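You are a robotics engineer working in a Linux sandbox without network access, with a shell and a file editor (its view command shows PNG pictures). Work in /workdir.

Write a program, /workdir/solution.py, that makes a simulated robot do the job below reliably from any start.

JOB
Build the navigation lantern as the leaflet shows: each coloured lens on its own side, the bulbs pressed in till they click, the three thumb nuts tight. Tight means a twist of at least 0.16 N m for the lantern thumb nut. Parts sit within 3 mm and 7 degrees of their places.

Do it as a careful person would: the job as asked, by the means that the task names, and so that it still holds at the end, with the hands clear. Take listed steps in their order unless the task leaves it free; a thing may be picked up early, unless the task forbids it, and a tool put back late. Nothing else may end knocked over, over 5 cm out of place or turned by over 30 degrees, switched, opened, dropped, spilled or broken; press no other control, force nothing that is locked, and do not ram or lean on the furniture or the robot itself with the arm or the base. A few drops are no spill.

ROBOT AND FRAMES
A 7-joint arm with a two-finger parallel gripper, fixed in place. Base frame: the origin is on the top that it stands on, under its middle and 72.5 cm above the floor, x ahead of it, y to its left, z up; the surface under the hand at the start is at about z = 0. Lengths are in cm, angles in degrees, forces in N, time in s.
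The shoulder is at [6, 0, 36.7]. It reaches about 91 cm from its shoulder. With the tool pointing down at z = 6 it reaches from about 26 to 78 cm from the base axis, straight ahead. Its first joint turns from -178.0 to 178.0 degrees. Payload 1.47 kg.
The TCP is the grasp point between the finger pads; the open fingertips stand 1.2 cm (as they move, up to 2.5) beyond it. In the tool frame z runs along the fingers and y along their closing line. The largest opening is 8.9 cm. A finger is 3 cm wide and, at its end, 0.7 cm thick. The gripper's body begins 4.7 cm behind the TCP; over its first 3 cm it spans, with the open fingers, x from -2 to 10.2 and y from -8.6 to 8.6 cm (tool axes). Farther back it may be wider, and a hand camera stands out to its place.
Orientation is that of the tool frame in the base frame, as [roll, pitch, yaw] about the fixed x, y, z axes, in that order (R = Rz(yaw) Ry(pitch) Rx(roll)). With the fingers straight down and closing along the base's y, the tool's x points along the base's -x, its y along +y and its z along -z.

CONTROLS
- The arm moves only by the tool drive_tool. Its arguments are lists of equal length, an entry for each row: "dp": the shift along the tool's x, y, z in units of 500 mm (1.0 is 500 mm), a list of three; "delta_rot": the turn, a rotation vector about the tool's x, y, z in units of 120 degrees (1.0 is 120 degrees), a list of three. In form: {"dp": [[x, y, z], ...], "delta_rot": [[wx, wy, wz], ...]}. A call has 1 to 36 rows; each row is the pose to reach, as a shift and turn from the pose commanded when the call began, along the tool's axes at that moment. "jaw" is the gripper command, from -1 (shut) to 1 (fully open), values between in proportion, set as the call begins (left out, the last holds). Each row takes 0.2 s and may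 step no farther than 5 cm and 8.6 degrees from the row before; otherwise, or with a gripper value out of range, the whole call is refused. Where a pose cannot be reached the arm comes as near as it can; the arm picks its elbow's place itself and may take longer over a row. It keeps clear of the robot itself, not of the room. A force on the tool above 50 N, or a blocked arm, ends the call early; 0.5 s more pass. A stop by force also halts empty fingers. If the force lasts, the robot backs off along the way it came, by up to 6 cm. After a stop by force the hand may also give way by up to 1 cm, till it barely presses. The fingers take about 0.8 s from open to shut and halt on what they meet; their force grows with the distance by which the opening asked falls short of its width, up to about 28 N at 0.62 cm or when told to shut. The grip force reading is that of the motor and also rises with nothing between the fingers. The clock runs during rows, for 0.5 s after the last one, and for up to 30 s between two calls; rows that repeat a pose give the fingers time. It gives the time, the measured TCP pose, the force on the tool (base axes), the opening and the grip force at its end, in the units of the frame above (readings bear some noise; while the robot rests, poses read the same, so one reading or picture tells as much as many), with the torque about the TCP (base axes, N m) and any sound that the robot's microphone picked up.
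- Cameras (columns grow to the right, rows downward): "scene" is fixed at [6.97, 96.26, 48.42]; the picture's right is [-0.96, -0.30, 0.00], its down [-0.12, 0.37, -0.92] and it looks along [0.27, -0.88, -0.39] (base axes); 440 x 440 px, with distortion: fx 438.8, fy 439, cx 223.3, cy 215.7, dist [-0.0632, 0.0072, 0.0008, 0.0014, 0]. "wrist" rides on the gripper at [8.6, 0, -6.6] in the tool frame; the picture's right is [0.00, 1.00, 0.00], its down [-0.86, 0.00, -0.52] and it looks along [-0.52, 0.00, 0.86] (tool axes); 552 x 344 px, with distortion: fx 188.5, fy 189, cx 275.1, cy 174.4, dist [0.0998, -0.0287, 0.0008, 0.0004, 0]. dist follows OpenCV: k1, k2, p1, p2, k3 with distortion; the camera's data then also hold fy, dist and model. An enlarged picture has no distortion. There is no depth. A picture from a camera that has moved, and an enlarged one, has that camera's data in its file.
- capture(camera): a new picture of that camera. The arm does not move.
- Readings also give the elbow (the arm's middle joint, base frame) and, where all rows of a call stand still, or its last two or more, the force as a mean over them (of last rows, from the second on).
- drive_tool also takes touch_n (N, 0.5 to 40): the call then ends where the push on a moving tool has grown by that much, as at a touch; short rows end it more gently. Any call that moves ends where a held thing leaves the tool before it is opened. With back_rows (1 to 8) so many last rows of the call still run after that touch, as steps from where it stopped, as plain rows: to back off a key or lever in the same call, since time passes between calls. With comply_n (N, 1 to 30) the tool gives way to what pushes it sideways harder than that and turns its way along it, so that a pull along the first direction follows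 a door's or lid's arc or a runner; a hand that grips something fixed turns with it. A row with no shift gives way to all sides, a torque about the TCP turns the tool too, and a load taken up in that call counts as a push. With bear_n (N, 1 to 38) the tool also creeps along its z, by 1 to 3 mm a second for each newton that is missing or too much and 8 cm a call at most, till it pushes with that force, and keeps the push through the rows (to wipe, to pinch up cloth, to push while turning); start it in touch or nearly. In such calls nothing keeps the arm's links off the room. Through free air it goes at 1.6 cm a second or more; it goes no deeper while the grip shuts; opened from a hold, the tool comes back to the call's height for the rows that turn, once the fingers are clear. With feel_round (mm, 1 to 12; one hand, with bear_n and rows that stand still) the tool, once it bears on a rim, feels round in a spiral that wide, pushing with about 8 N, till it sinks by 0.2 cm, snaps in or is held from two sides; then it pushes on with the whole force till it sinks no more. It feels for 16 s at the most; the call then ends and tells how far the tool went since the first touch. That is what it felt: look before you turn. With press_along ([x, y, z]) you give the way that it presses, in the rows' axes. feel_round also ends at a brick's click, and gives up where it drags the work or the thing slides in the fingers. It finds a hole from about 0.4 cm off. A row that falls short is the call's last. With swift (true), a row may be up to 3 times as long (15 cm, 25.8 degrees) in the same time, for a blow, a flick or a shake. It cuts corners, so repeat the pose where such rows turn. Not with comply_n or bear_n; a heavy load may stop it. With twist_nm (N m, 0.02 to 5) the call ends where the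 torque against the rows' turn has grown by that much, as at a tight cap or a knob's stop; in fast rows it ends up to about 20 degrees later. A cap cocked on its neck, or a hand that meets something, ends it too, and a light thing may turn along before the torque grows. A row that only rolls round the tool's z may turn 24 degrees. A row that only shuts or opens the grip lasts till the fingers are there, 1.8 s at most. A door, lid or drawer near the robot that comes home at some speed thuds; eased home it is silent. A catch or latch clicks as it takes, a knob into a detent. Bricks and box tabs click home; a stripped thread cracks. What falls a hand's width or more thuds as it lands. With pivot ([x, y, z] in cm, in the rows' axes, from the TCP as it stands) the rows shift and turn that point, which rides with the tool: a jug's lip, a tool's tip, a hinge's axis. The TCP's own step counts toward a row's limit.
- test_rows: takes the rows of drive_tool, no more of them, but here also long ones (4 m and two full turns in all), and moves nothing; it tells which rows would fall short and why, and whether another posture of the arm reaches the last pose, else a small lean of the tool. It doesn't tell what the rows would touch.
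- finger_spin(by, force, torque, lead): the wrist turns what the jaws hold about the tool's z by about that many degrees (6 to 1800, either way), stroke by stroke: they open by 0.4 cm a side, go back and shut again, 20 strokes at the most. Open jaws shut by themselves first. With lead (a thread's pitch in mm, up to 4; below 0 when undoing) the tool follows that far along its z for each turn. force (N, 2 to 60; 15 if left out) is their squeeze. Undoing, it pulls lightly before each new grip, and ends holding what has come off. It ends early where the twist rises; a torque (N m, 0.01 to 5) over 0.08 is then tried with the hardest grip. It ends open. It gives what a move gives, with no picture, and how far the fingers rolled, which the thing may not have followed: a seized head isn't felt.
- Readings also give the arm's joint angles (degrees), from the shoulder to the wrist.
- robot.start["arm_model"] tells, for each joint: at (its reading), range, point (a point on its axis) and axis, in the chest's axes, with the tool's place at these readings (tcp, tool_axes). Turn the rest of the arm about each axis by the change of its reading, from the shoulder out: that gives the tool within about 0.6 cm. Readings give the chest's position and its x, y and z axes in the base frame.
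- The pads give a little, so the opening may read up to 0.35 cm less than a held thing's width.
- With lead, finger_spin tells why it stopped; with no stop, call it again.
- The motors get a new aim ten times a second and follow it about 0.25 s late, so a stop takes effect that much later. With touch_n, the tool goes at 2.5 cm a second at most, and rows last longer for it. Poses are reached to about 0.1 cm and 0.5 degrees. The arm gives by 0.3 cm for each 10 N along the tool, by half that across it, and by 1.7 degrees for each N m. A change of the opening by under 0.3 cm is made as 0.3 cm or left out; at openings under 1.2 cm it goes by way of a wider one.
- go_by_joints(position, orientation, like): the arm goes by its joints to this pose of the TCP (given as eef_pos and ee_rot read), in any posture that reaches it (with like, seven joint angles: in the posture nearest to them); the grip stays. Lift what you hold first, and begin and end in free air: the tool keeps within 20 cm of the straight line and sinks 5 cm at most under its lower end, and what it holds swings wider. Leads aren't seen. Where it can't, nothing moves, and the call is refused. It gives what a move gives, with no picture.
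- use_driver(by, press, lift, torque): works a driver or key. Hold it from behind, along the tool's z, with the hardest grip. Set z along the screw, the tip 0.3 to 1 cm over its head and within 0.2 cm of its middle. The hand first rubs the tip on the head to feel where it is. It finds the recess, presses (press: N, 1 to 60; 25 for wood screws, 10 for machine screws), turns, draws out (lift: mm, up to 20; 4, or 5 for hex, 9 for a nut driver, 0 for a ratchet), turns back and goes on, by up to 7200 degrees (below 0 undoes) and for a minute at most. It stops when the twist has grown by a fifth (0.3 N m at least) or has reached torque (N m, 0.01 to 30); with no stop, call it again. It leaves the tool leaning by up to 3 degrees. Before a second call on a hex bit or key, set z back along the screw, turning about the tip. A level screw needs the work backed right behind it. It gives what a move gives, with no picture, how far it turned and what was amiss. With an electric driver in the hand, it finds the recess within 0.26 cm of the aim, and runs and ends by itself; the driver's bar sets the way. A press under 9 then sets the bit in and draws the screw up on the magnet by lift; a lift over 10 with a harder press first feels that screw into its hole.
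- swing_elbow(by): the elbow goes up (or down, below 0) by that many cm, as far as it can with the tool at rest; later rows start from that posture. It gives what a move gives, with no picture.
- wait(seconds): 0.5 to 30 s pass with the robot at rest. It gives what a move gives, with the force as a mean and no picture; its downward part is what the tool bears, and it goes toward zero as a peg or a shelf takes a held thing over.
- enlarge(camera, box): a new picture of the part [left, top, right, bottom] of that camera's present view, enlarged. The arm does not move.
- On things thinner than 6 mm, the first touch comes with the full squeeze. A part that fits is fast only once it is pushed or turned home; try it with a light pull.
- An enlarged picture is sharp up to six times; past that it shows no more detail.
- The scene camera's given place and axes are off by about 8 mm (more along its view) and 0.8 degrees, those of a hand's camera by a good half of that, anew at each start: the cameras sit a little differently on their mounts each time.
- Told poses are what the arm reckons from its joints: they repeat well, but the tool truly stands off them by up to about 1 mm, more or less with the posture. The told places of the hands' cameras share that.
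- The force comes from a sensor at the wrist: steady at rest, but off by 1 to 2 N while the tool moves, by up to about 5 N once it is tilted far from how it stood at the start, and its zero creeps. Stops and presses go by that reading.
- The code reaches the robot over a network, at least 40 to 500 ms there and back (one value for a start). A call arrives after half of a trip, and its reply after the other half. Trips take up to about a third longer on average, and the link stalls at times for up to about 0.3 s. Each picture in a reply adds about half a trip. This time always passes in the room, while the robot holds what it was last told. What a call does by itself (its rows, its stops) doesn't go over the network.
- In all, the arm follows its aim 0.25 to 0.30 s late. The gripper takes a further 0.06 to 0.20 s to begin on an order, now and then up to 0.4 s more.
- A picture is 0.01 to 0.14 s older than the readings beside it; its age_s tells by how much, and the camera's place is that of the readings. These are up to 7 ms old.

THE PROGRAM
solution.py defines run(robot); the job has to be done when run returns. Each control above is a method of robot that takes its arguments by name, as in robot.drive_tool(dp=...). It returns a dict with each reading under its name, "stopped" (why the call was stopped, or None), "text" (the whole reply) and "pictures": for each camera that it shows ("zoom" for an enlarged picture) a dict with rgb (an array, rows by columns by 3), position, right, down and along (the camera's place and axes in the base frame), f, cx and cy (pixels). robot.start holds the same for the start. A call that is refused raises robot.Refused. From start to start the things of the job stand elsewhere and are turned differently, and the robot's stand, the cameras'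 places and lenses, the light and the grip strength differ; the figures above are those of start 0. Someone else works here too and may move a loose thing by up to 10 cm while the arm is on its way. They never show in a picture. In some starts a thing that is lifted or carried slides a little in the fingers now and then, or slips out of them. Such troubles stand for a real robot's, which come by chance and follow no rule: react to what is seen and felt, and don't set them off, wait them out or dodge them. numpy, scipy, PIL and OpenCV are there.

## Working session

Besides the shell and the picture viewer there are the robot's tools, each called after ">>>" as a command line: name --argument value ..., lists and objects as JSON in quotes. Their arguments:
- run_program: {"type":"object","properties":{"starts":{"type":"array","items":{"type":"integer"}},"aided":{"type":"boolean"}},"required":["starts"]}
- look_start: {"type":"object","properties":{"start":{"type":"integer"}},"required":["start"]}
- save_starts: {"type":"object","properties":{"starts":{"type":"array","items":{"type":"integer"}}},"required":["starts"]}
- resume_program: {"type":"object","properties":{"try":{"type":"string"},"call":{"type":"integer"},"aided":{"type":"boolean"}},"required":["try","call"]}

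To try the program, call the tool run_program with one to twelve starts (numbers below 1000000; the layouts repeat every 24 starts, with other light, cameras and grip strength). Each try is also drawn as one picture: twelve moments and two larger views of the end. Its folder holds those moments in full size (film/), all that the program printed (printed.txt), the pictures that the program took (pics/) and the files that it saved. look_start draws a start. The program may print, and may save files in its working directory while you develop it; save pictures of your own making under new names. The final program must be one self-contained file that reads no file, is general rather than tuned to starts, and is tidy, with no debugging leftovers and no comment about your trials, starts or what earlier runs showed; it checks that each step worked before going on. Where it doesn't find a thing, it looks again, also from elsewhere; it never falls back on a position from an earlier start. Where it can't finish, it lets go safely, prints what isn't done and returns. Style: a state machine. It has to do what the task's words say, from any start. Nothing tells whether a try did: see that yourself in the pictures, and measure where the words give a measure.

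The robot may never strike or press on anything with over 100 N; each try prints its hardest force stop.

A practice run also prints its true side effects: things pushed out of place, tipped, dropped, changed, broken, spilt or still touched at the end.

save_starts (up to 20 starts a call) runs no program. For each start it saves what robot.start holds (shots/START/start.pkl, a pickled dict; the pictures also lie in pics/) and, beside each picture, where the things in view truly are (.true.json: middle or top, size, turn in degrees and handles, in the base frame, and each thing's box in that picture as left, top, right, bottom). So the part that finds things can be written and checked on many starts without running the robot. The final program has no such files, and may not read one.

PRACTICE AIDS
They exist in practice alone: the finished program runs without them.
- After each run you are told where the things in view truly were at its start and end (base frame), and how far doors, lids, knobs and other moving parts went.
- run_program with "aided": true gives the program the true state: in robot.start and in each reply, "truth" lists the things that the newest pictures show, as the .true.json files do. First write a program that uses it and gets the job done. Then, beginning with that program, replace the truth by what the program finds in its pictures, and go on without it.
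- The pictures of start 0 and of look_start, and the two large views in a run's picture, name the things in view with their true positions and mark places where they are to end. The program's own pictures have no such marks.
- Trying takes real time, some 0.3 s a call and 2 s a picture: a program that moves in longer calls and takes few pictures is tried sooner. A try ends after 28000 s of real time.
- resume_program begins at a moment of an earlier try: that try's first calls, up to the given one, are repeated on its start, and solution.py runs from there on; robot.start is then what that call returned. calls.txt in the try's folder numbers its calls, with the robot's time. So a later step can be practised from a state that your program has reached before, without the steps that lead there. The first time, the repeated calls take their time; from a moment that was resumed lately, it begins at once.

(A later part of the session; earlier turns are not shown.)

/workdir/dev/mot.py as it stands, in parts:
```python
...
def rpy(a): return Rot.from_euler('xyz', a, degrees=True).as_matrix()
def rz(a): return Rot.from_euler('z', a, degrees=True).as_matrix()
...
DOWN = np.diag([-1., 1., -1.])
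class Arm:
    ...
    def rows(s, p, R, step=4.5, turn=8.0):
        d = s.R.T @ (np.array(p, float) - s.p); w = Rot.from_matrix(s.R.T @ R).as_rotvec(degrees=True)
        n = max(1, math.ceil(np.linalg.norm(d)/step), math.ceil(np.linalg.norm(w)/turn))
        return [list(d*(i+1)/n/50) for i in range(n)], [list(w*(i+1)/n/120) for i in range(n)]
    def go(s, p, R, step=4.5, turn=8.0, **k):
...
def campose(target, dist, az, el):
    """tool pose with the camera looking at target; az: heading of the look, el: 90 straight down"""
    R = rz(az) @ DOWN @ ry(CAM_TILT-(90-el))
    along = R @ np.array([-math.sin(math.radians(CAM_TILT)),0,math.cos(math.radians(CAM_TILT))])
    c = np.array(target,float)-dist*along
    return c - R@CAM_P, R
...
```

View /workdir/runs/007_start0/base_top.png

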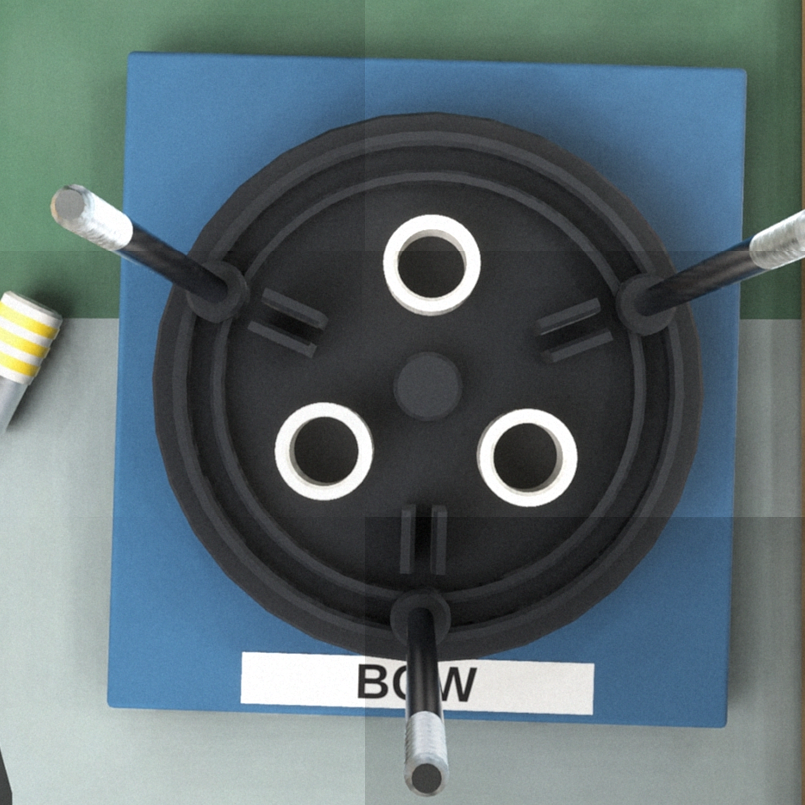

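View /workdir/runs/007_start0/base_obl.png

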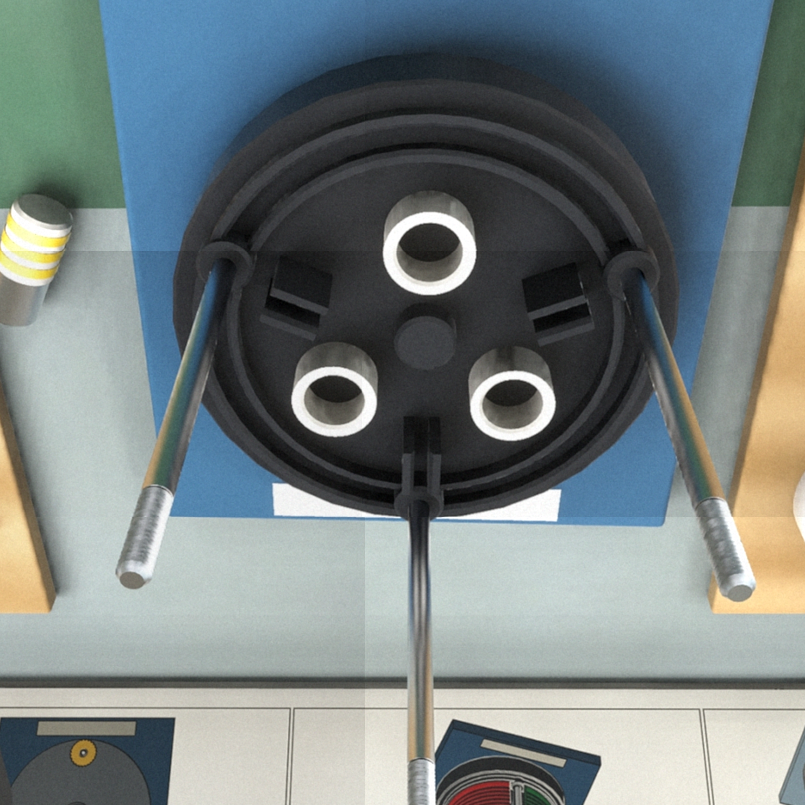

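View /workdir/runs/007_start0/parts_top.png

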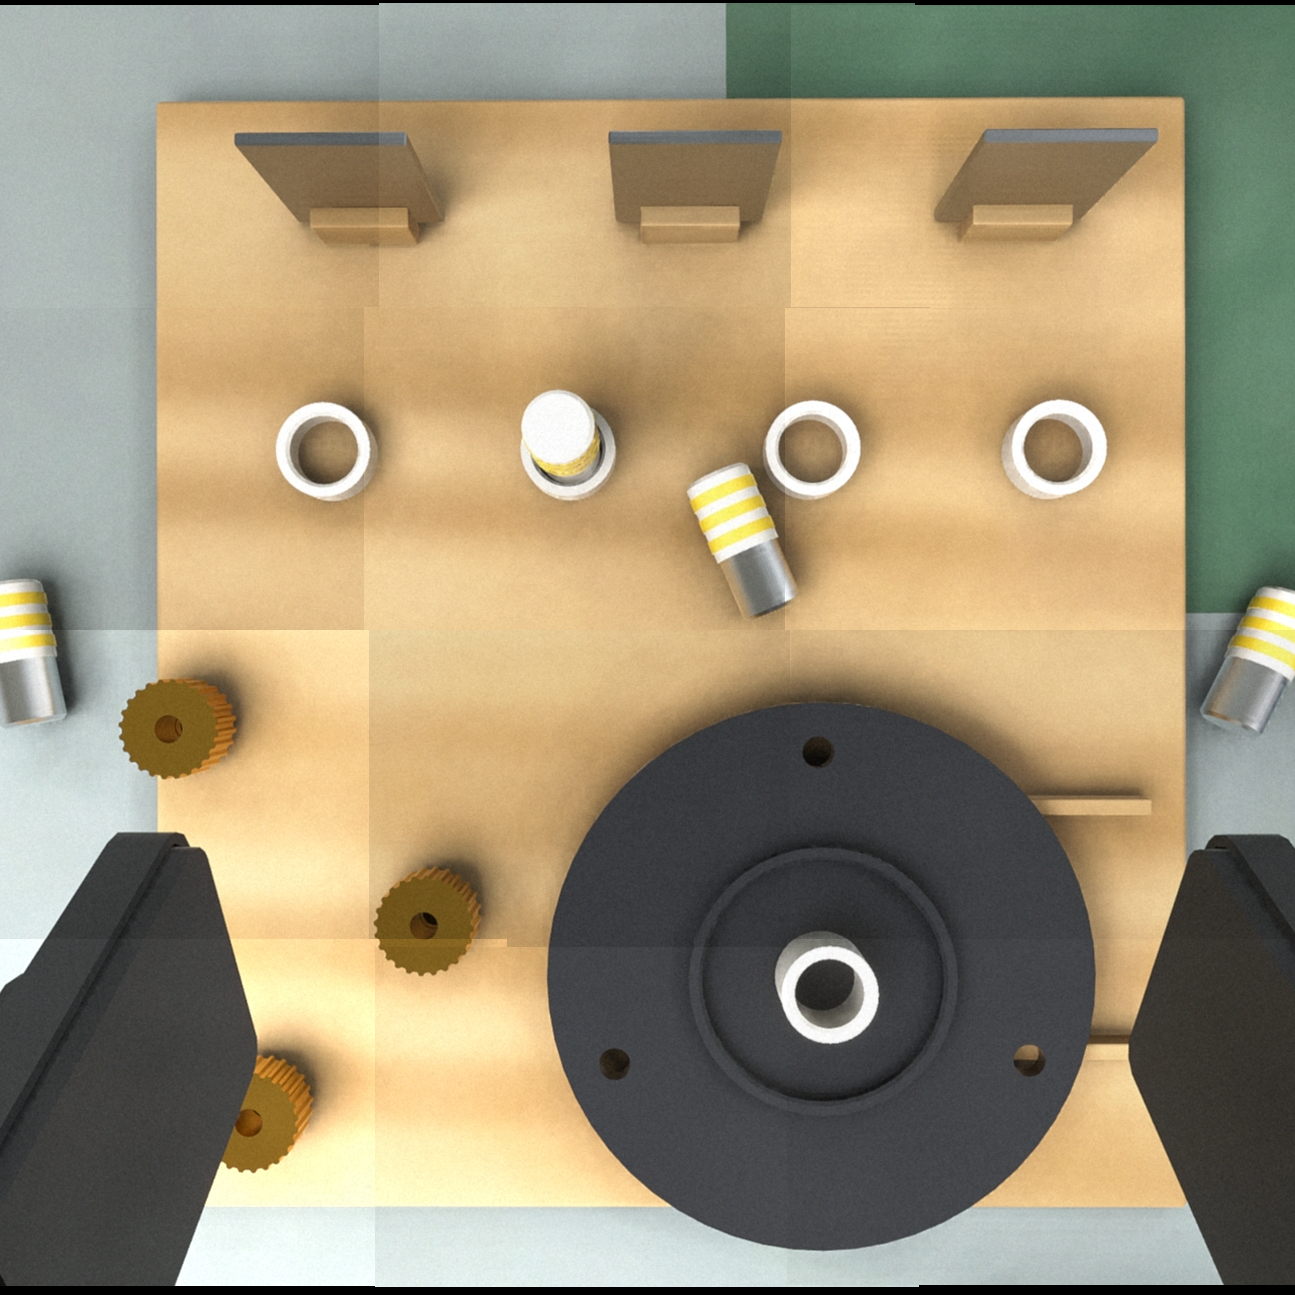

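View /workdir/runs/007_start0/lens_top.png

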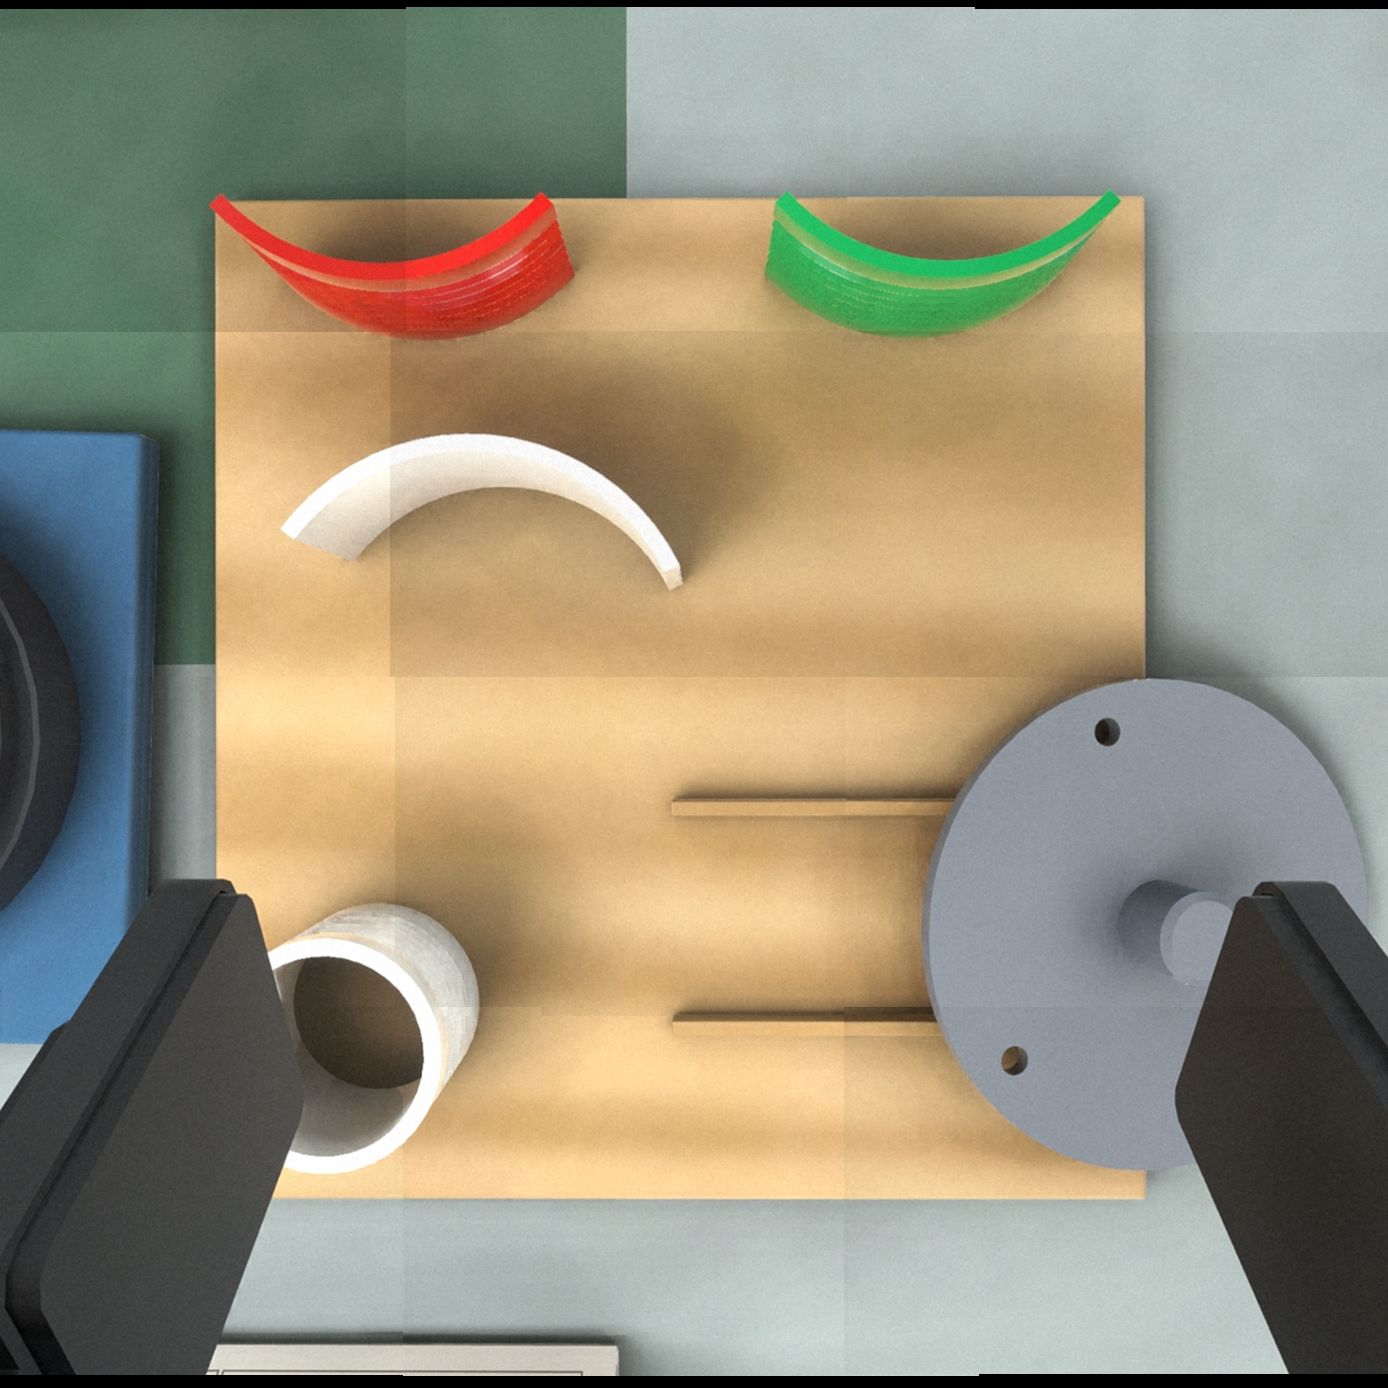

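```bash
cd /workdir; python3 - <<'E'
import pickle,numpy as np
for s in range(24):
    st=pickle.load(open(f'shots/{s}/start.pkl','rb'))
    m=st['arm_model']; w=st['pictures']['wrist']; sc=st['pictures']['scene']
    from scipy.spatial.transform import Rotation as Rot
    R=Rot.from_euler('xyz',st['ee_rot'],degrees=True).as_matrix()
    cp=R.T@(w['position']-np.array(st['eef_pos'])); al=R.T@w['along']
    print(s,st['chest position'],m['point'][0],st['opening'],cp.round(2),al.round(3),w['f'],w['cx'],w['cy'],w['rgb'].shape[:2],w['dist'][:2],sc['f'],sc['rgb'].shape[:2])
E
cat dev/mot.py > solution.py; cat >> solution.py <<'E'
def snap(robot,name,P,half):
    c=robot.start['pictures']['scene']
    d=np.array(P)-c['position']; z=d@c['along']
    u=c['cx']+c['f']*(d@c['right'])/z; v=c['cy']+c['f']*(d@c['down'])/z; h=half*c['f']/z
    p=robot.enlarge(camera='scene',box=[max(0,u-h),max(0,v-h),min(440,u+h),min(440,v+h)])['pictures']['zoom']
    r=robot.wait(seconds=0.5)
    pickle.dump((p,r['eef_pos'],r['ee_rot'],r['opening']),open(name+'.pkl','wb'))
def run(robot):
    a = Arm(robot)
    c=robot.start['pictures']['scene']
    P=np.array([28,30,22.])
    al=P-c['position']; al/=np.linalg.norm(al)
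    rt=np.cross(al,[0,0,1.]); rt/=np.linalg.norm(rt); dn=np.cross(al,rt)
    R0=np.column_stack([np.cross(rt,dn),rt,dn])
    print(R0)
    a.go([40,20,32],DOWN)
    for nm,R in (('side',R0@rz(90)),('front',R0@rz(180)),('back',R0)):
        a.go(P-dn*-3,R)
        for j,w in (('o',1),('m',-0.55),('s',-1)):
            if nm=='side' and j!='m': continue
            r=a.go(a.p,a.R,jaw=w); r=robot.wait(seconds=1); print(nm,j,r['eef_pos'],r['ee_rot'],r['opening'],r['gripper_force'])
            snap(robot,nm+j,a.p-dn*7,12)
E
```

```text
0 [-0.03, 0.02, 36.69] [6.0, 0.0, 0.0] 8.89 [ 8.72 -0.08 -6.66] [-0.517 -0.001  0.856] 188.5 275.1 174.4 (344, 552) [ 0.0998 -0.0287] 438.8 (440, 440)
1 [0.01, -0.01, 36.7] [6.0, 0.0, 0.0] 8.88 [ 8.75 -0.02 -6.65] [-0.517  0.002  0.856] 188.5 275.1 174.4 (344, 552) [ 0.0998 -0.0287] 558.1 (440, 440)
2 [0.01, -0.0, 36.68] [6.0, 0.0, 0.0] 8.87 [ 8.67 -0.13 -6.66] [-0.518 -0.     0.856] 188.5 275.1 174.4 (344, 552) [ 0.0998 -0.0287] 440.1 (440, 440)
3 [0.0, 0.0, 36.71] [6.0, 0.0, 0.0] 8.87 [ 8.64 -0.09 -6.65] [-0.517 -0.001  0.856] 188.5 275.1 174.4 (344, 552) [ 0.0998 -0.0287] 558.1 (440, 440)
4 [-0.0, -0.01, 36.7] [6.0, 0.0, 0.0] 8.87 [ 8.7   0.07 -6.66] [-0.518 -0.     0.855] 188.5 275.1 174.4 (344, 552) [ 0.0998 -0.0287] 453.9 (440, 440)
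5 [0.0, -0.01, 36.7] [6.0, 0.0, 0.0] 8.87 [ 8.75  0.07 -6.66] [-0.518  0.     0.855] 188.5 275.1 174.4 (344, 552) [ 0.0998 -0.0287] 420.2 (440, 440)
6 [-0.01, -0.01, 36.7] [6.0, 0.0, 0.0] 8.9 [ 8.56 -0.1  -6.67] [-0.518 -0.     0.855] 188.5 275.1 174.4 (344, 552) [ 0.0998 -0.0287] 477.5 (440, 440)
7 [0.0, -0.01, 36.68] [6.0, 0.0, 0.0] 8.88 [ 8.57 -0.05 -6.63] [-0.517  0.     0.856] 188.5 275.1 174.4 (344, 552) [ 0.0998 -0.0287] 496.8 (440, 440)
8 [-0.0, 0.0, 36.71] [6.0, 0.0, 0.0] 8.88 [ 8.58  0.09 -6.68] [-0.516 -0.001  0.856] 188.5 275.1 174.4 (344, 552) [ 0.0998 -0.0287] 403.2 (440, 440)
9 [-0.0, -0.0, 36.7] [6.0, 0.0, 0.0] 8.87 [ 8.65 -0.09 -6.64] [-0.517  0.002  0.856] 188.5 275.1 174.4 (344, 552) [ 0.0998 -0.0287] 475.4 (440, 440)
10 [-0.0, -0.0, 36.73] [6.0, 0.0, 0.0] 8.87 [ 8.55 -0.06 -6.64] [-0.517  0.001  0.856] 188.5 275.1 174.4 (344, 552) [ 0.0998 -0.0287] 462.2 (440, 440)
11 [0.0, 0.02, 36.71] [6.0, 0.0, 0.0] 8.87 [ 8.6   0.05 -6.63] [-0.518 -0.002  0.855] 188.5 275.1 174.4 (344, 552) [ 0.0998 -0.0287] 428.2 (440, 440)
12 [-0.02, 0.01, 36.69] [6.0, 0.0, 0.0] 8.88 [ 8.3  -0.1  -6.11] [-0.515 -0.     0.857] 188.5 275.1 174.4 (344, 552) [ 0.0998 -0.0287] 535.5 (440, 440)
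13 [-0.03, -0.02, 36.71] [6.0, 0.0, 0.0] 8.88 [ 8.62  0.1  -6.64] [-0.517 -0.001  0.856] 188.5 275.1 174.4 (344, 552) [ 0.0998 -0.0287] 490.8 (440, 440)
14 [0.02, 0.0, 36.7] [6.0, 0.0, 0.0] 8.88 [ 8.55 -0.04 -6.66] [-0.517 -0.001  0.856] 188.5 275.1 174.4 (344, 552) [ 0.0998 -0.0287] 409.0 (440, 440)
15 [-0.02, 0.0, 36.69] [6.0, 0.0, 0.0] 8.88 [ 8.7   0.08 -6.66] [-0.516  0.     0.857] 188.5 275.1 174.4 (344, 552) [ 0.0998 -0.0287] 443.0 (440, 440)
16 [0.01, 0.0, 36.69] [6.0, 0.0, 0.0] 8.9 [ 8.5   0.05 -6.67] [-0.518 -0.001  0.855] 188.5 275.1 174.4 (344, 552) [ 0.0998 -0.0287] 529.1 (440, 440)
17 [0.0, -0.01, 36.7] [6.0, 0.0, 0.0] 8.89 [ 8.76 -0.   -6.66] [-0.517  0.     0.856] 188.5 275.1 174.4 (344, 552) [ 0.0998 -0.0287] 462.0 (440, 440)
18 [0.0, 0.01, 36.71] [6.0, 0.0, 0.0] 8.87 [ 8.52  0.07 -6.65] [-0.517  0.     0.856] 188.5 275.1 174.4 (344, 552) [ 0.0998 -0.0287] 558.1 (440, 440)
19 [-0.01, 0.01, 36.7] [6.0, 0.0, 0.0] 8.88 [ 8.67 -0.07 -6.65] [-0.518  0.001  0.856] 188.5 275.1 174.4 (344, 552) [ 0.0998 -0.0287] 555.6 (440, 440)
20 [-0.0, -0.0, 36.68] [6.0, 0.0, 0.0] 8.88 [ 8.54  0.02 -6.64] [-0.518  0.     0.855] 188.5 275.1 174.4 (344, 552) [ 0.0998 -0.0287] 492.9 (440, 440)
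21 [-0.01, 0.01, 36.7] [6.0, 0.0, 0.0] 8.89 [ 8.65  0.09 -6.66] [-0.518  0.001  0.855] 188.5 275.1 174.4 (344, 552) [ 0.0998 -0.0287] 500.1 (440, 440)
22 [-0.01, -0.01, 36.69] [6.0, 0.0, 0.0] 8.88 [ 8.55 -0.08 -6.63] [-0.517  0.     0.856] 188.5 275.1 174.4 (344, 552) [ 0.0998 -0.0287] 558.1 (440, 440)
23 [-0.0, 0.0, 36.69] [6.0, 0.0, 0.0] 8.89 [ 8.71 -0.06 -6.64] [-0.517 -0.     0.856] 188.5 275.1 174.4 (344, 552) [ 0.0998 -0.0287] 451.8 (440, 440)
```

>>> run_program --starts '[0]' --aided true

```text
start 0: the program ran to its end; ended at 40 s after 32 calls; force stops 0; side effects: none; picture: runs/008_start0/film.png
truly, at the start (base frame, cm): lantern base middle [32.4, 7.0, 7.5], turned 88.0 degrees; red port lens middle [20.5, 23.0, 3.2], turned -90.0 degrees; light screen middle [20.5, -10.5, 3.1], turned -90.0 degrees; white stern lens middle [26.6, 25.5, 3.2], turned 85.0 degrees; light screen middle [20.5, -18.5, 3.1], turned -90.0 degrees; green starboard lens middle [20.5, 36.5, 3.2], turned -90.0 degrees; light screen middle [20.5, -26.5, 3.1], turned -90.0 degrees; middle deck middle [39.3, -15.4, 2.6], turned -90.0 degrees; round anchor lens middle [40.0, 21.6, 3.2], turned 105.0 degrees; lantern top middle [37.6, 43.0, 2.6], turned 38.0 degrees; lantern bulb middle [31.8, -4.1, 0.8], turned 63.0 degrees; lantern bulb middle [28.8, -17.2, 1.7], turned -39.0 degrees; lantern bulb middle [26.5, -21.5, 2.7], turned -90.0 degrees; lantern bulb middle [31.5, -35.5, 0.8], turned 12.0 degrees; lantern thumb nut middle [38.0, -24.9, 1.7], turned 97.0 degrees; lantern thumb nut middle [33.3, -31.0, 1.7], turned -25.0 degrees
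truly, at the end (base frame, cm): lantern base middle [32.4, 7.0, 7.5], turned 88.0 degrees; red port lens middle [20.5, 23.0, 3.2], turned -90.0 degrees; light screen middle [20.5, -10.5, 3.1], turned -90.0 degrees; white stern lens middle [26.6, 25.5, 3.2], turned 85.0 degrees; light screen middle [20.5, -18.5, 3.1], turned -90.0 degrees; green starboard lens middle [20.5, 36.5, 3.2], turned -90.0 degrees; light screen middle [20.5, -26.5, 3.1], turned -90.0 degrees; middle deck middle [39.3, -15.4, 2.6], turned -90.0 degrees; round anchor lens middle [40.0, 21.6, 3.2], turned 105.0 degrees; lantern top middle [37.6, 43.0, 2.6], turned 38.0 degrees; lantern bulb middle [31.8, -4.1, 0.8], turned 63.0 degrees; lantern bulb middle [28.8, -17.2, 1.7], turned -39.0 degrees; lantern bulb middle [26.5, -21.5, 2.7], turned -90.0 degrees; lantern bulb middle [31.5, -35.5, 0.8], turned 12.0 degrees; lantern thumb nut middle [38.0, -24.9, 1.7], turned 97.0 degrees; lantern thumb nut middle [33.3, -31.0, 1.7], turned -25.0 degrees
[[ 0.28278124 -0.95314468 -0.10747088]
 [-0.89096934 -0.30251483  0.33861249]
 [-0.35525822  0.         -0.9347682 ]]
side m [27.66, 30.93, 19.23] [159.4, 0.0, -162.5] 2.0 0.0
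front o [27.68, 30.97, 19.17] [-180.0, -20.9, 107.6] 8.89 0.0
front m [27.68, 30.97, 19.16] [-180.0, -20.9, 107.6] 2.0 0.0
front s [27.68, 30.97, 19.16] [-180.0, -20.9, 107.6] 0.0 21.2
back o [27.65, 31.0, 19.15] [174.6, 20.3, -87.0] 8.84 0.0
back m [27.65, 31.0, 19.14] [174.6, 20.3, -87.0] 2.05 0.1
back s [27.64, 31.0, 19.14] [174.6, 20.3, -87.0] 0.0 21.0
```

```bash
cd /workdir; cat > dev/grid.py <<'E'
import sys; sys.path.insert(0,'/workdir/dev')
from mot import *
out=[]
for nm in ['sidem','backo','backm','backs','frontm']:
    p,pos,rot,op=pickle.load(open(f'runs/008_start0/{nm}.pkl','rb'))
    R=rpy(rot); pos=np.array(pos)
    # rectify on the tool plane through TCP
    ax=0 if nm.startswith('side') else 1
    S=28
    U,V=np.meshgrid(np.arange(-11*S,11*S)/S,np.arange(-19*S,4*S)/S)
    P=pos+U[...,None]*R[:,ax]+V[...,None]*R[:,2]
    d=P-p['position']; z=d@p['along']
    u=p['cx']+p['f']*(d@p['right'])/z; v=p['cy']+p['f']*(d@p['down'])/z
    im=cv2.remap(p['rgb'][:,:,::-1].copy(),u.astype('f4'),v.astype('f4'),cv2.INTER_CUBIC)
    im=(255*(im/255.)**0.7).astype('u1')
    for k in range(-10,11,2):
        cv2.line(im,((k+11)*S,0),((k+11)*S,im.shape[0]),(0,0,255) if k==0 else (0,200,255),1); cv2.putText(im,str(k),((k+11)*S,12),0,.4,(255,0,0))
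    for k in range(-18,4,2):
        cv2.line(im,(0,(k+19)*S),(im.shape[1],(k+19)*S),(0,0,255) if k==0 else (0,200,255),1); cv2.putText(im,str(k),(0,(k+19)*S),0,.4,(255,0,0))
    out.append(im)
out.append(out[0]*0)
cv2.imwrite('pics/grip.png',np.vstack([np.hstack(out[:3]),np.hstack(out[3:])]))
E
python3 dev/grid.py
```

```text
(no output)
```

View /workdir/pics/grip.png

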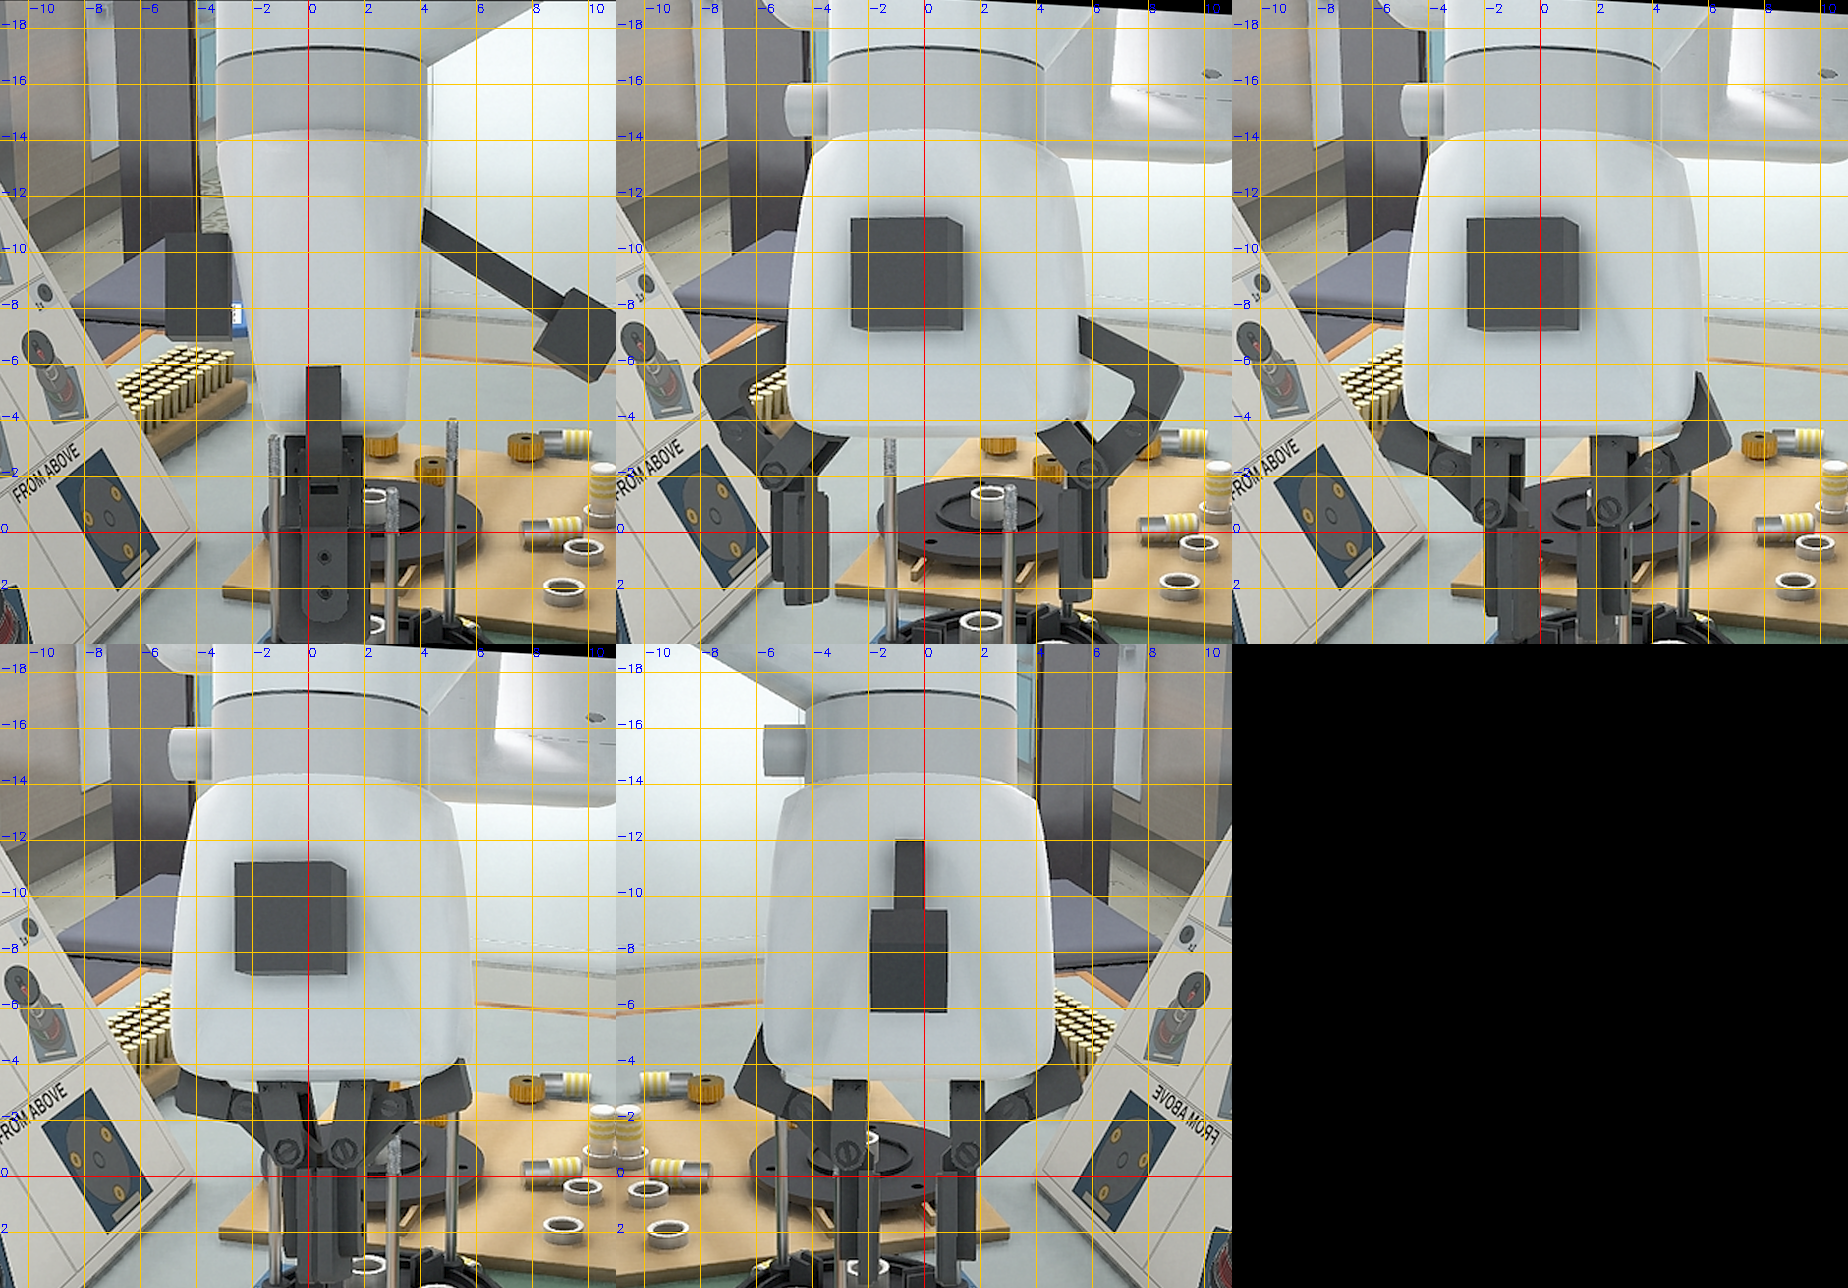

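```bash
cd /workdir; cat dev/mot.py > solution.py; cat >> solution.py <<'E'
def run(robot):
    a = Arm(robot); data=[]
    T=[32.4,7,7]
    for az,el,d in [(0,58.8,25),(0,90,27),(-45,58.8,25),(-90,58.8,25),(-90,90,27),(-135,58.8,25),(-175,58.8,25),(-90,75,32),(0,75,32),(45,58.8,25),(90,58.8,25),(90,90,27),(135,58.8,25),(175,58.8,25),(175,90,27),(90,75,32),(0,40,30),(0,58.8,25)]:
        p,R=campose(T,d,az,el)
        dp,dr=a.rows(p,R)
        t=robot.test_rows(dp=dp,delta_rot=dr); print(az,el,t['text'][:300])
        r=a.go(p,R); r=robot.wait(seconds=0.5)
        print('   ',r['eef_pos'],np.round(p,2),r['joint angles'],r['ft_force'])
        z=robot.enlarge(camera='wrist',box=[275-110,174-68,275+110,174+68])['pictures']['zoom']
        data.append((z,r['eef_pos'],r['ee_rot'],r['joint angles']))
    pickle.dump(data,open('views.pkl','wb'))
E
```

```text
(no output)
```

>>> run_program --starts '[0]' --aided true

```text
start 0: the program ran to its end; ended at 55 s after 72 calls; force stops 0; side effects: none; picture: runs/009_start0/film.png
truly, at the start (base frame, cm): lantern base middle [32.4, 7.0, 7.5], turned 88.0 degrees; red port lens middle [20.5, 23.0, 3.2], turned -90.0 degrees; light screen middle [20.5, -10.5, 3.1], turned -90.0 degrees; white stern lens middle [26.6, 25.5, 3.2], turned 85.0 degrees; light screen middle [20.5, -18.5, 3.1], turned -90.0 degrees; green starboard lens middle [20.5, 36.5, 3.2], turned -90.0 degrees; light screen middle [20.5, -26.5, 3.1], turned -90.0 degrees; middle deck middle [39.3, -15.4, 2.6], turned -90.0 degrees; round anchor lens middle [40.0, 21.6, 3.2], turned 105.0 degrees; lantern top middle [37.6, 43.0, 2.6], turned 38.0 degrees; lantern bulb middle [31.8, -4.1, 0.8], turned 63.0 degrees; lantern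 bulb middle [28.8, -17.2, 1.7], turned -39.0 degrees; lantern bulb middle [26.5, -21.5, 2.7], turned -90.0 degrees; lantern bulb middle [31.5, -35.5, 0.8], turned 12.0 degrees; lantern thumb nut middle [38.0, -24.9, 1.7], turned 97.0 degrees; lantern thumb nut middle [33.3, -31.0, 1.7], turned -25.0 degrees
truly, at the end (base frame, cm): lantern base middle [32.4, 7.0, 7.5], turned 88.0 degrees; red port lens middle [20.5, 23.0, 3.2], turned -90.0 degrees; light screen middle [20.5, -10.5, 3.1], turned -90.0 degrees; white stern lens middle [26.6, 25.5, 3.2], turned 85.0 degrees; light screen middle [20.5, -18.5, 3.1], turned -90.0 degrees; green starboard lens middle [20.5, 36.5, 3.2], turned -90.0 degrees; light screen middle [20.5, -26.5, 3.1], turned -90.0 degrees; middle deck middle [39.3, -15.4, 2.6], turned -90.0 degrees; round anchor lens middle [40.0, 21.6, 3.2], turned 105.0 degrees; lantern top middle [37.6, 43.0, 2.6], turned 38.0 degrees; lantern bulb middle [31.8, -4.1, 0.8], turned 63.0 degrees; lantern bulb middle [28.8, -17.2, 1.7], turned -39.0 degrees; lantern bulb middle [26.5, -21.5, 2.7], turned -90.0 degrees; lantern bulb middle [31.5, -35.5, 0.8], turned 12.0 degrees; lantern thumb nut middle [38.0, -24.9, 1.7], turned 97.0 degrees; lantern thumb nut middle [33.3, -31.0, 1.7], turned -25.0 degrees
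] [55.2, -31.5, -34.3, 161.0, -23.1, 48.3, -49.2] [-0.1, -0.2, -0.1]
-90 90 every row is in reach
    [32.35, 3.06, 23.89] [32.4   3.06 23.9 ] [43.3, -55.8, -64.1, 162.3, -20.7, 55.6, -82.0] [0.2, 0.3, 0.0]
-135 58.8 every row is in reach
    [35.47, 10.09, 21.79] [35.48 10.08 21.78] [44.6, -23.6, -26.9, 157.3, -15.1, 44.8, -14.6] [-0.3, -0.3, 0.1]
-175 58.8 every row is in reach
    [36.68, 7.4, 21.82] [36.73  7.38 21.78] [36.6, -22.0, -24.1, 156.6, -12.7, 44.3, 18.2] [0.0, 0.2, 0.0]
-90 75 every row is in reach
    [32.38, 8.82, 29.2] [32.4   8.87 29.17] [51.6, -53.3, -41.7, 158.5, -19.7, 61.3, -59.6] [-0.1, 0.4, 0.2]
0 75 every row is in reach
    [30.49, 6.96, 29.2] [30.53  7.   29.17] [81.7, -55.4, -56.8, 144.5, -31.9, 88.5, -129.4] [-0.3, -0.2, 0.2]
45 58.8 every row is in reach
    [29.35, 3.93, 21.79] [29.32  3.92 21.78] [70.3, -76.6, -61.0, 165.0, -58.8, 84.1, -167.8] [-0.1, -0.2, 0.0]
90 58.8 would fall short: row 4, 5, 6 (row 4: joint 2, 7 at its end (1 is at the shoulder); short by 0.7 cm and 9.0 degrees; another posture of the arm reaches the last pose)
    [30.78, 3.45, 21.92] [32.4   2.65 21.78] [93.3, -115.4, -63.4, 159.1, -74.5, 123.5, -175.6] [-0.4, -0.2, 0.2]
90 90 every row is in reach
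    [34.16, 11.06, 23.97] [32.4  10.94 23.9 ] [135.2, -83.5, -73.6, 128.6, -61.6, 127.6, -155.1] [-0.3, -0.6, -0.1]
135 58.8 would fall short: row 4, 5, 6, 7 (row 4: joint 2, 7 at its end (1 is at the shoulder); short by 1.0 cm and 6.0 degrees; another posture of the arm reaches the last pose)
    [33.99, 7.63, 23.03] [35.48  3.92 21.78] [130.4, -115.6, -58.8, 141.9, -76.7, 146.0, -175.3] [-0.2, -0.6, 0.1]
175 58.8 would fall short: row 1, 2, 3, 4, 5, 6 (row 1: joint 2, 7 at its end (1 is at the shoulder); short by 0.5 cm and 6.0 degrees; another posture of the arm reaches the last pose)
    [33.99, 7.63, 23.14] [36.73  6.62 21.78] [130.5, -115.5, -58.7, 141.8, -76.5, 146.0, -175.3] [-0.3, -0.4, -0.2]
175 90 every row is in reach
    [34.4, 16.17, 22.69] [28.48  7.34 23.9 ] [161.2, -90.1, -79.0, 115.6, -67.4, 146.6, -160.7] [-0.3, -1.0, -0.8]
90 75 every row is in reach
    [32.75, 13.97, 29.0] [32.4   5.13 29.17] [133.4, -80.1, -68.6, 123.5, -49.4, 121.4, -91.7] [-0.4, -0.6, 0.0]
0 40 every row is in reach
    [33.5, 24.27, 19.16] [19.69  7.   22.81] [165.8, -53.7, -99.5, 117.4, -54.8, 102.5, 0.0] [-0.3, -0.7, -0.5]
0 58.8 every row is in reach
    [33.86, 15.99, 20.58] [28.05  7.   21.78] [126.3, -60.5, -79.0, 139.3, -59.9, 92.2, -8.2] [0.0, -0.2, 0.0]
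```

```bash
cd /workdir; cat > dev/vis0.py <<'E'
import sys; sys.path.insert(0,'/workdir/dev')
from mot import *
from scipy.optimize import least_squares
from scipy import ndimage as ndi
def cam(z,delta=np.zeros(6)):
    R=np.column_stack([z['right'],z['down'],z['along']]); u,_,vt=np.linalg.svd(R); R=u@vt
    return np.array(z['position'])+R@delta[:3], R@Rot.from_rotvec(delta[3:],degrees=True).as_matrix()
def proj(z,P,delta=np.zeros(6)):
    p,R=cam(z,delta); q=(np.asarray(P)-p)@R
    return np.stack([z['cx']+z['f']*q[...,0]/q[...,2], z['cy']+z['f']*q[...,1]/q[...,2]],-1)
def back(z,uv,h,delta=np.zeros(6)):
    p,R=cam(z,delta); uv=np.asarray(uv,float)
    d=np.stack([(uv[...,0]-z['cx'])/z['f'],(uv[...,1]-z['cy'])/z['f'],np.ones(uv.shape[:-1])],-1)@R.T
    return p+d*((h-p[2])/d[...,2])[...,None]
def ortho(z,c,h,half,S,delta=np.zeros(6),yaw=0):
    a=np.arange(-half*S,half*S+1)/S
    U,V=np.meshgrid(a,a)
    P=np.stack([U,-V,0*U],-1)@rz(yaw).T+[c[0],c[1],h]
    uv=proj(z,P,delta).astype('f4')
    return cv2.remap(z['rgb'],uv[...,0],uv[...,1],cv2.INTER_CUBIC)
E
python3 - <<'E'
import sys; sys.path.insert(0,'/workdir/dev')
from vis0 import *
D=pickle.load(open('/workdir/runs/009_start0/views.pkl','rb'))
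ims=[d[0]['rgb'][:,:,::-1] for d in D[:9]]
cv2.imwrite('/workdir/pics/v.png',np.vstack([np.hstack(ims[i*3:i*3+3]) for i in range(3)]))
E
```

```text
(no output)
```

View /workdir/pics/v.png

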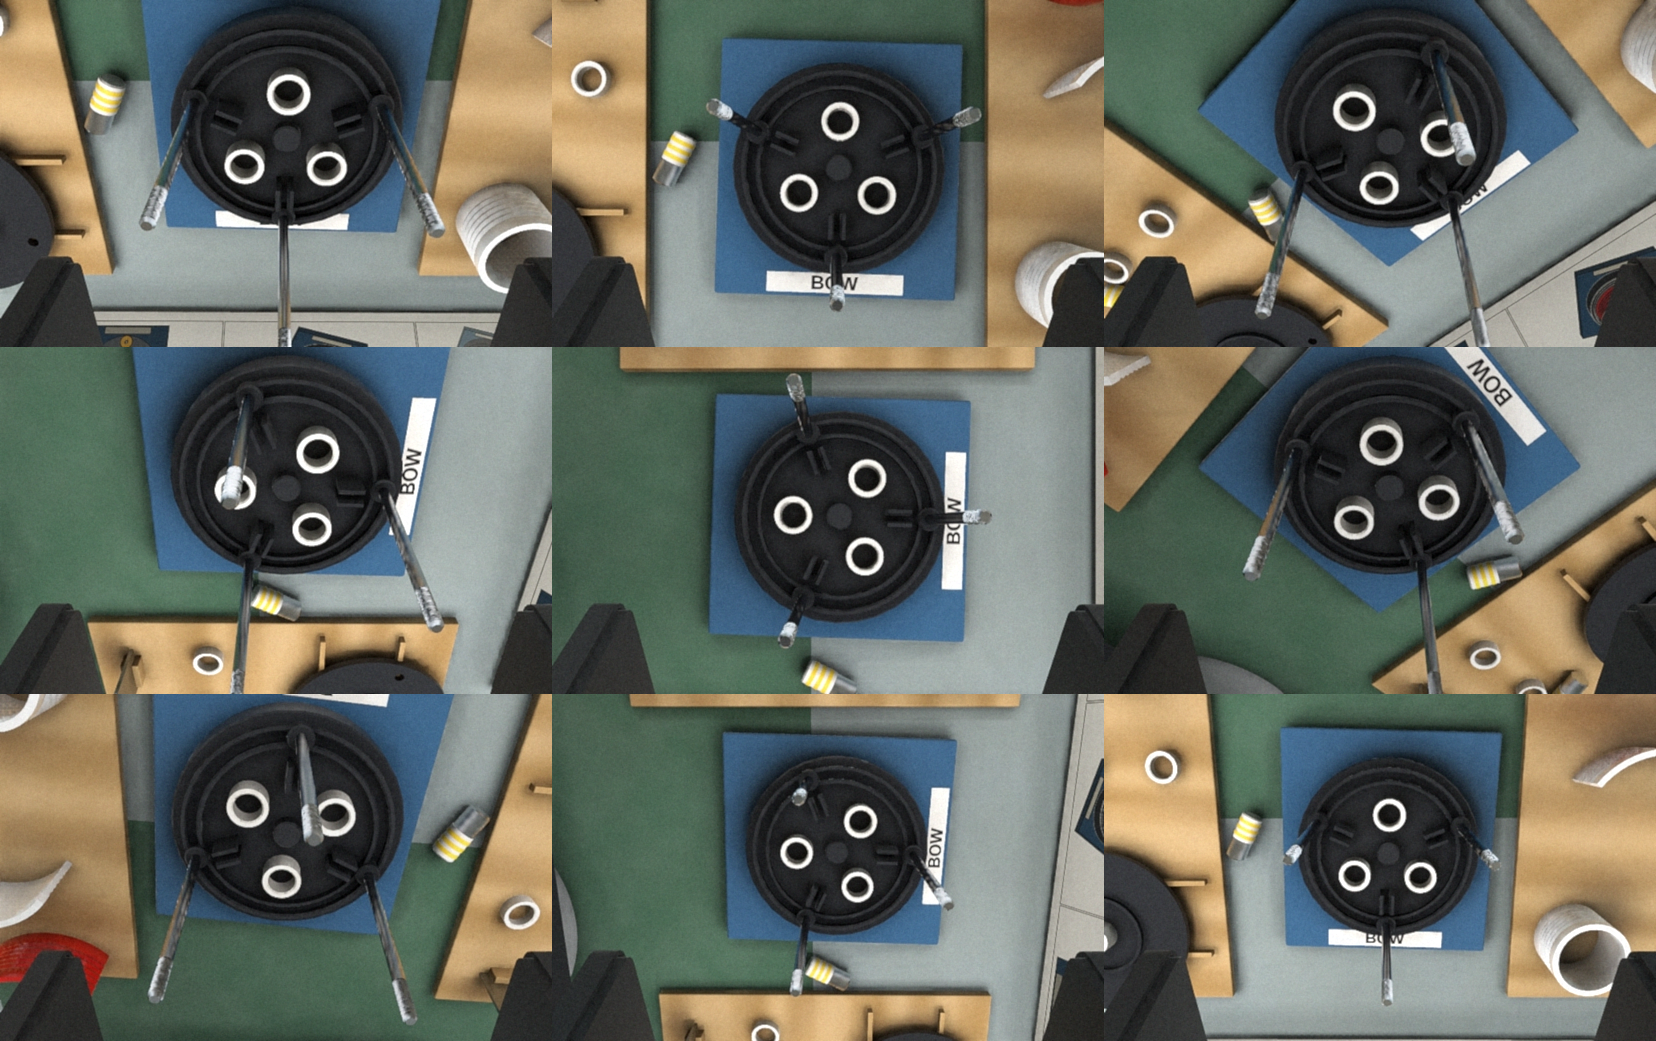

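```bash
cd /workdir; cat > dev/ba0.py <<'E'
import sys; sys.path.insert(0,'/workdir/dev')
from vis0 import *
D=pickle.load(open('/workdir/runs/009_start0/views.pkl','rb'))
D=[d for d in D]
def ringc(z,c0,h=5.0,search=1.2):
    S=40
    o=ortho(z,c0,h,2.6,S).astype('f4').min(2)
    a=np.arange(-1.4*S,1.4*S+1)/S; rr=np.hypot(*np.meshgrid(a,a))
    t=np.clip((0.125-abs(rr-.87))*S+.5,0,1).astype('f4')
    m=cv2.matchTemplate(o,t,cv2.TM_CCOEFF_NORMED); _,s,_,l=cv2.minMaxLoc(m)
    c=np.array([c0[0]+(l[0]-(m.shape[1]-1)/2)/S,c0[1]-(l[1]-(m.shape[0]-1)/2)/S])
    g=z['rgb'].astype('f4').mean(2)
    for it in range(2):
        th=np.linspace(0,2*np.pi,60,endpoint=False); r=np.arange(0.5,1.3,0.01)
        P=np.stack([c[0]+np.outer(np.cos(th),r),c[1]+np.outer(np.sin(th),r),np.full((60,len(r)),h)],-1)
        uv=proj(z,P).astype('f4'); pr=cv2.remap(g,uv[...,0],uv[...,1],cv2.INTER_CUBIC)
        d=ndi.gaussian_filter1d(pr,2.0,axis=1,order=1)
        def pk(d):
            i=np.clip(d.argmax(1),1,d.shape[1]-2); k=np.arange(len(d)); a,b,cc=d[k,i-1],d[k,i],d[k,i+1]
            return r[i]+0.01*0.5*(a-cc)/(a-2*b+cc-1e-9)
        ri,ro=pk(d),pk(-d)
        f=lambda x: np.r_[ri-x[2]-x[0]*np.cos(th)-x[1]*np.sin(th), ro-x[3]-x[0]*np.cos(th)-x[1]*np.sin(th)]
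        q=least_squares(f,[0,0,.75,1],loss='cauchy',f_scale=0.01); c=c+q.x[:2]
    return proj(z,[c[0],c[1],h]),s,q.x[2:],np.median(abs(q.fun))
C=np.array([32.0,7.0]); obs=[]
for i,(z,*_) in enumerate(D):
    for k,a in enumerate([56.25-2,180-2,-56.25-2]):
        c0=C+2.6*np.array([np.cos(np.radians(a)),np.sin(np.radians(a))])
        uv,s,r,e=ringc(z,c0)
        if s>0.72 and e<0.012: obs.append((i,k,uv,r))
print(len(obs),np.median([o[3] for o in obs],0))
def res(x,obs):
    P=x[6:].reshape(3,3)
    return np.concatenate([(proj(D[i][0],P[k],x[:6])-uv)*25/D[i][0]['f']*10 for i,k,uv,_ in obs]+[x[:3]*0.001,x[3:6]*0.001])
for sel in (range(18),range(9),[0,1,3,4,6],[1,3,4,5,6,7]):
    ob=[o for o in obs if o[0] in sel]
    q=least_squares(res,np.r_[np.zeros(6),np.tile([32,7,5],3)],args=(ob,))
    print(q.x[:6].round(3),q.x[6:].round(3),'rms mm',q.fun.std())
    if len(sel)==18:
        r=q.fun[:-6].reshape(-1,2)
        for i in sel:
            m=[j for j,o in enumerate(ob) if o[0]==i]
            if m: print(i,len(m),r[m].mean(0).round(2),r[m].std(0).round(2),D[i][3])
        P=q.x[6:].reshape(3,3); print(np.linalg.norm(P-np.roll(P,1,0),axis=1))
E
python3 dev/ba0.py
```

```text
0 nan
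[0. 0. 0. 0. 0. 0.] [32.  7.  5. 32.  7.  5. 32.  7.  5.] rms mm 0.0
[0. 0. 0.]
[0. 0. 0. 0. 0. 0.] [32.  7.  5. 32.  7.  5. 32.  7.  5.] rms mm 0.0
[0. 0. 0. 0. 0. 0.] [32.  7.  5. 32.  7.  5. 32.  7.  5.] rms mm 0.0
[0. 0. 0. 0. 0. 0.] [32.  7.  5. 32.  7.  5. 32.  7.  5.] rms mm 0.0
numpy/_core/fromnumeric.py:3860: RuntimeWarning: Mean of empty slice.
  return _methods._mean(a, axis=axis, dtype=dtype,
numpy/_core/_methods.py:144: RuntimeWarning: invalid value encountered in scalar divide
  ret = ret.dtype.type(ret / rcount)
```

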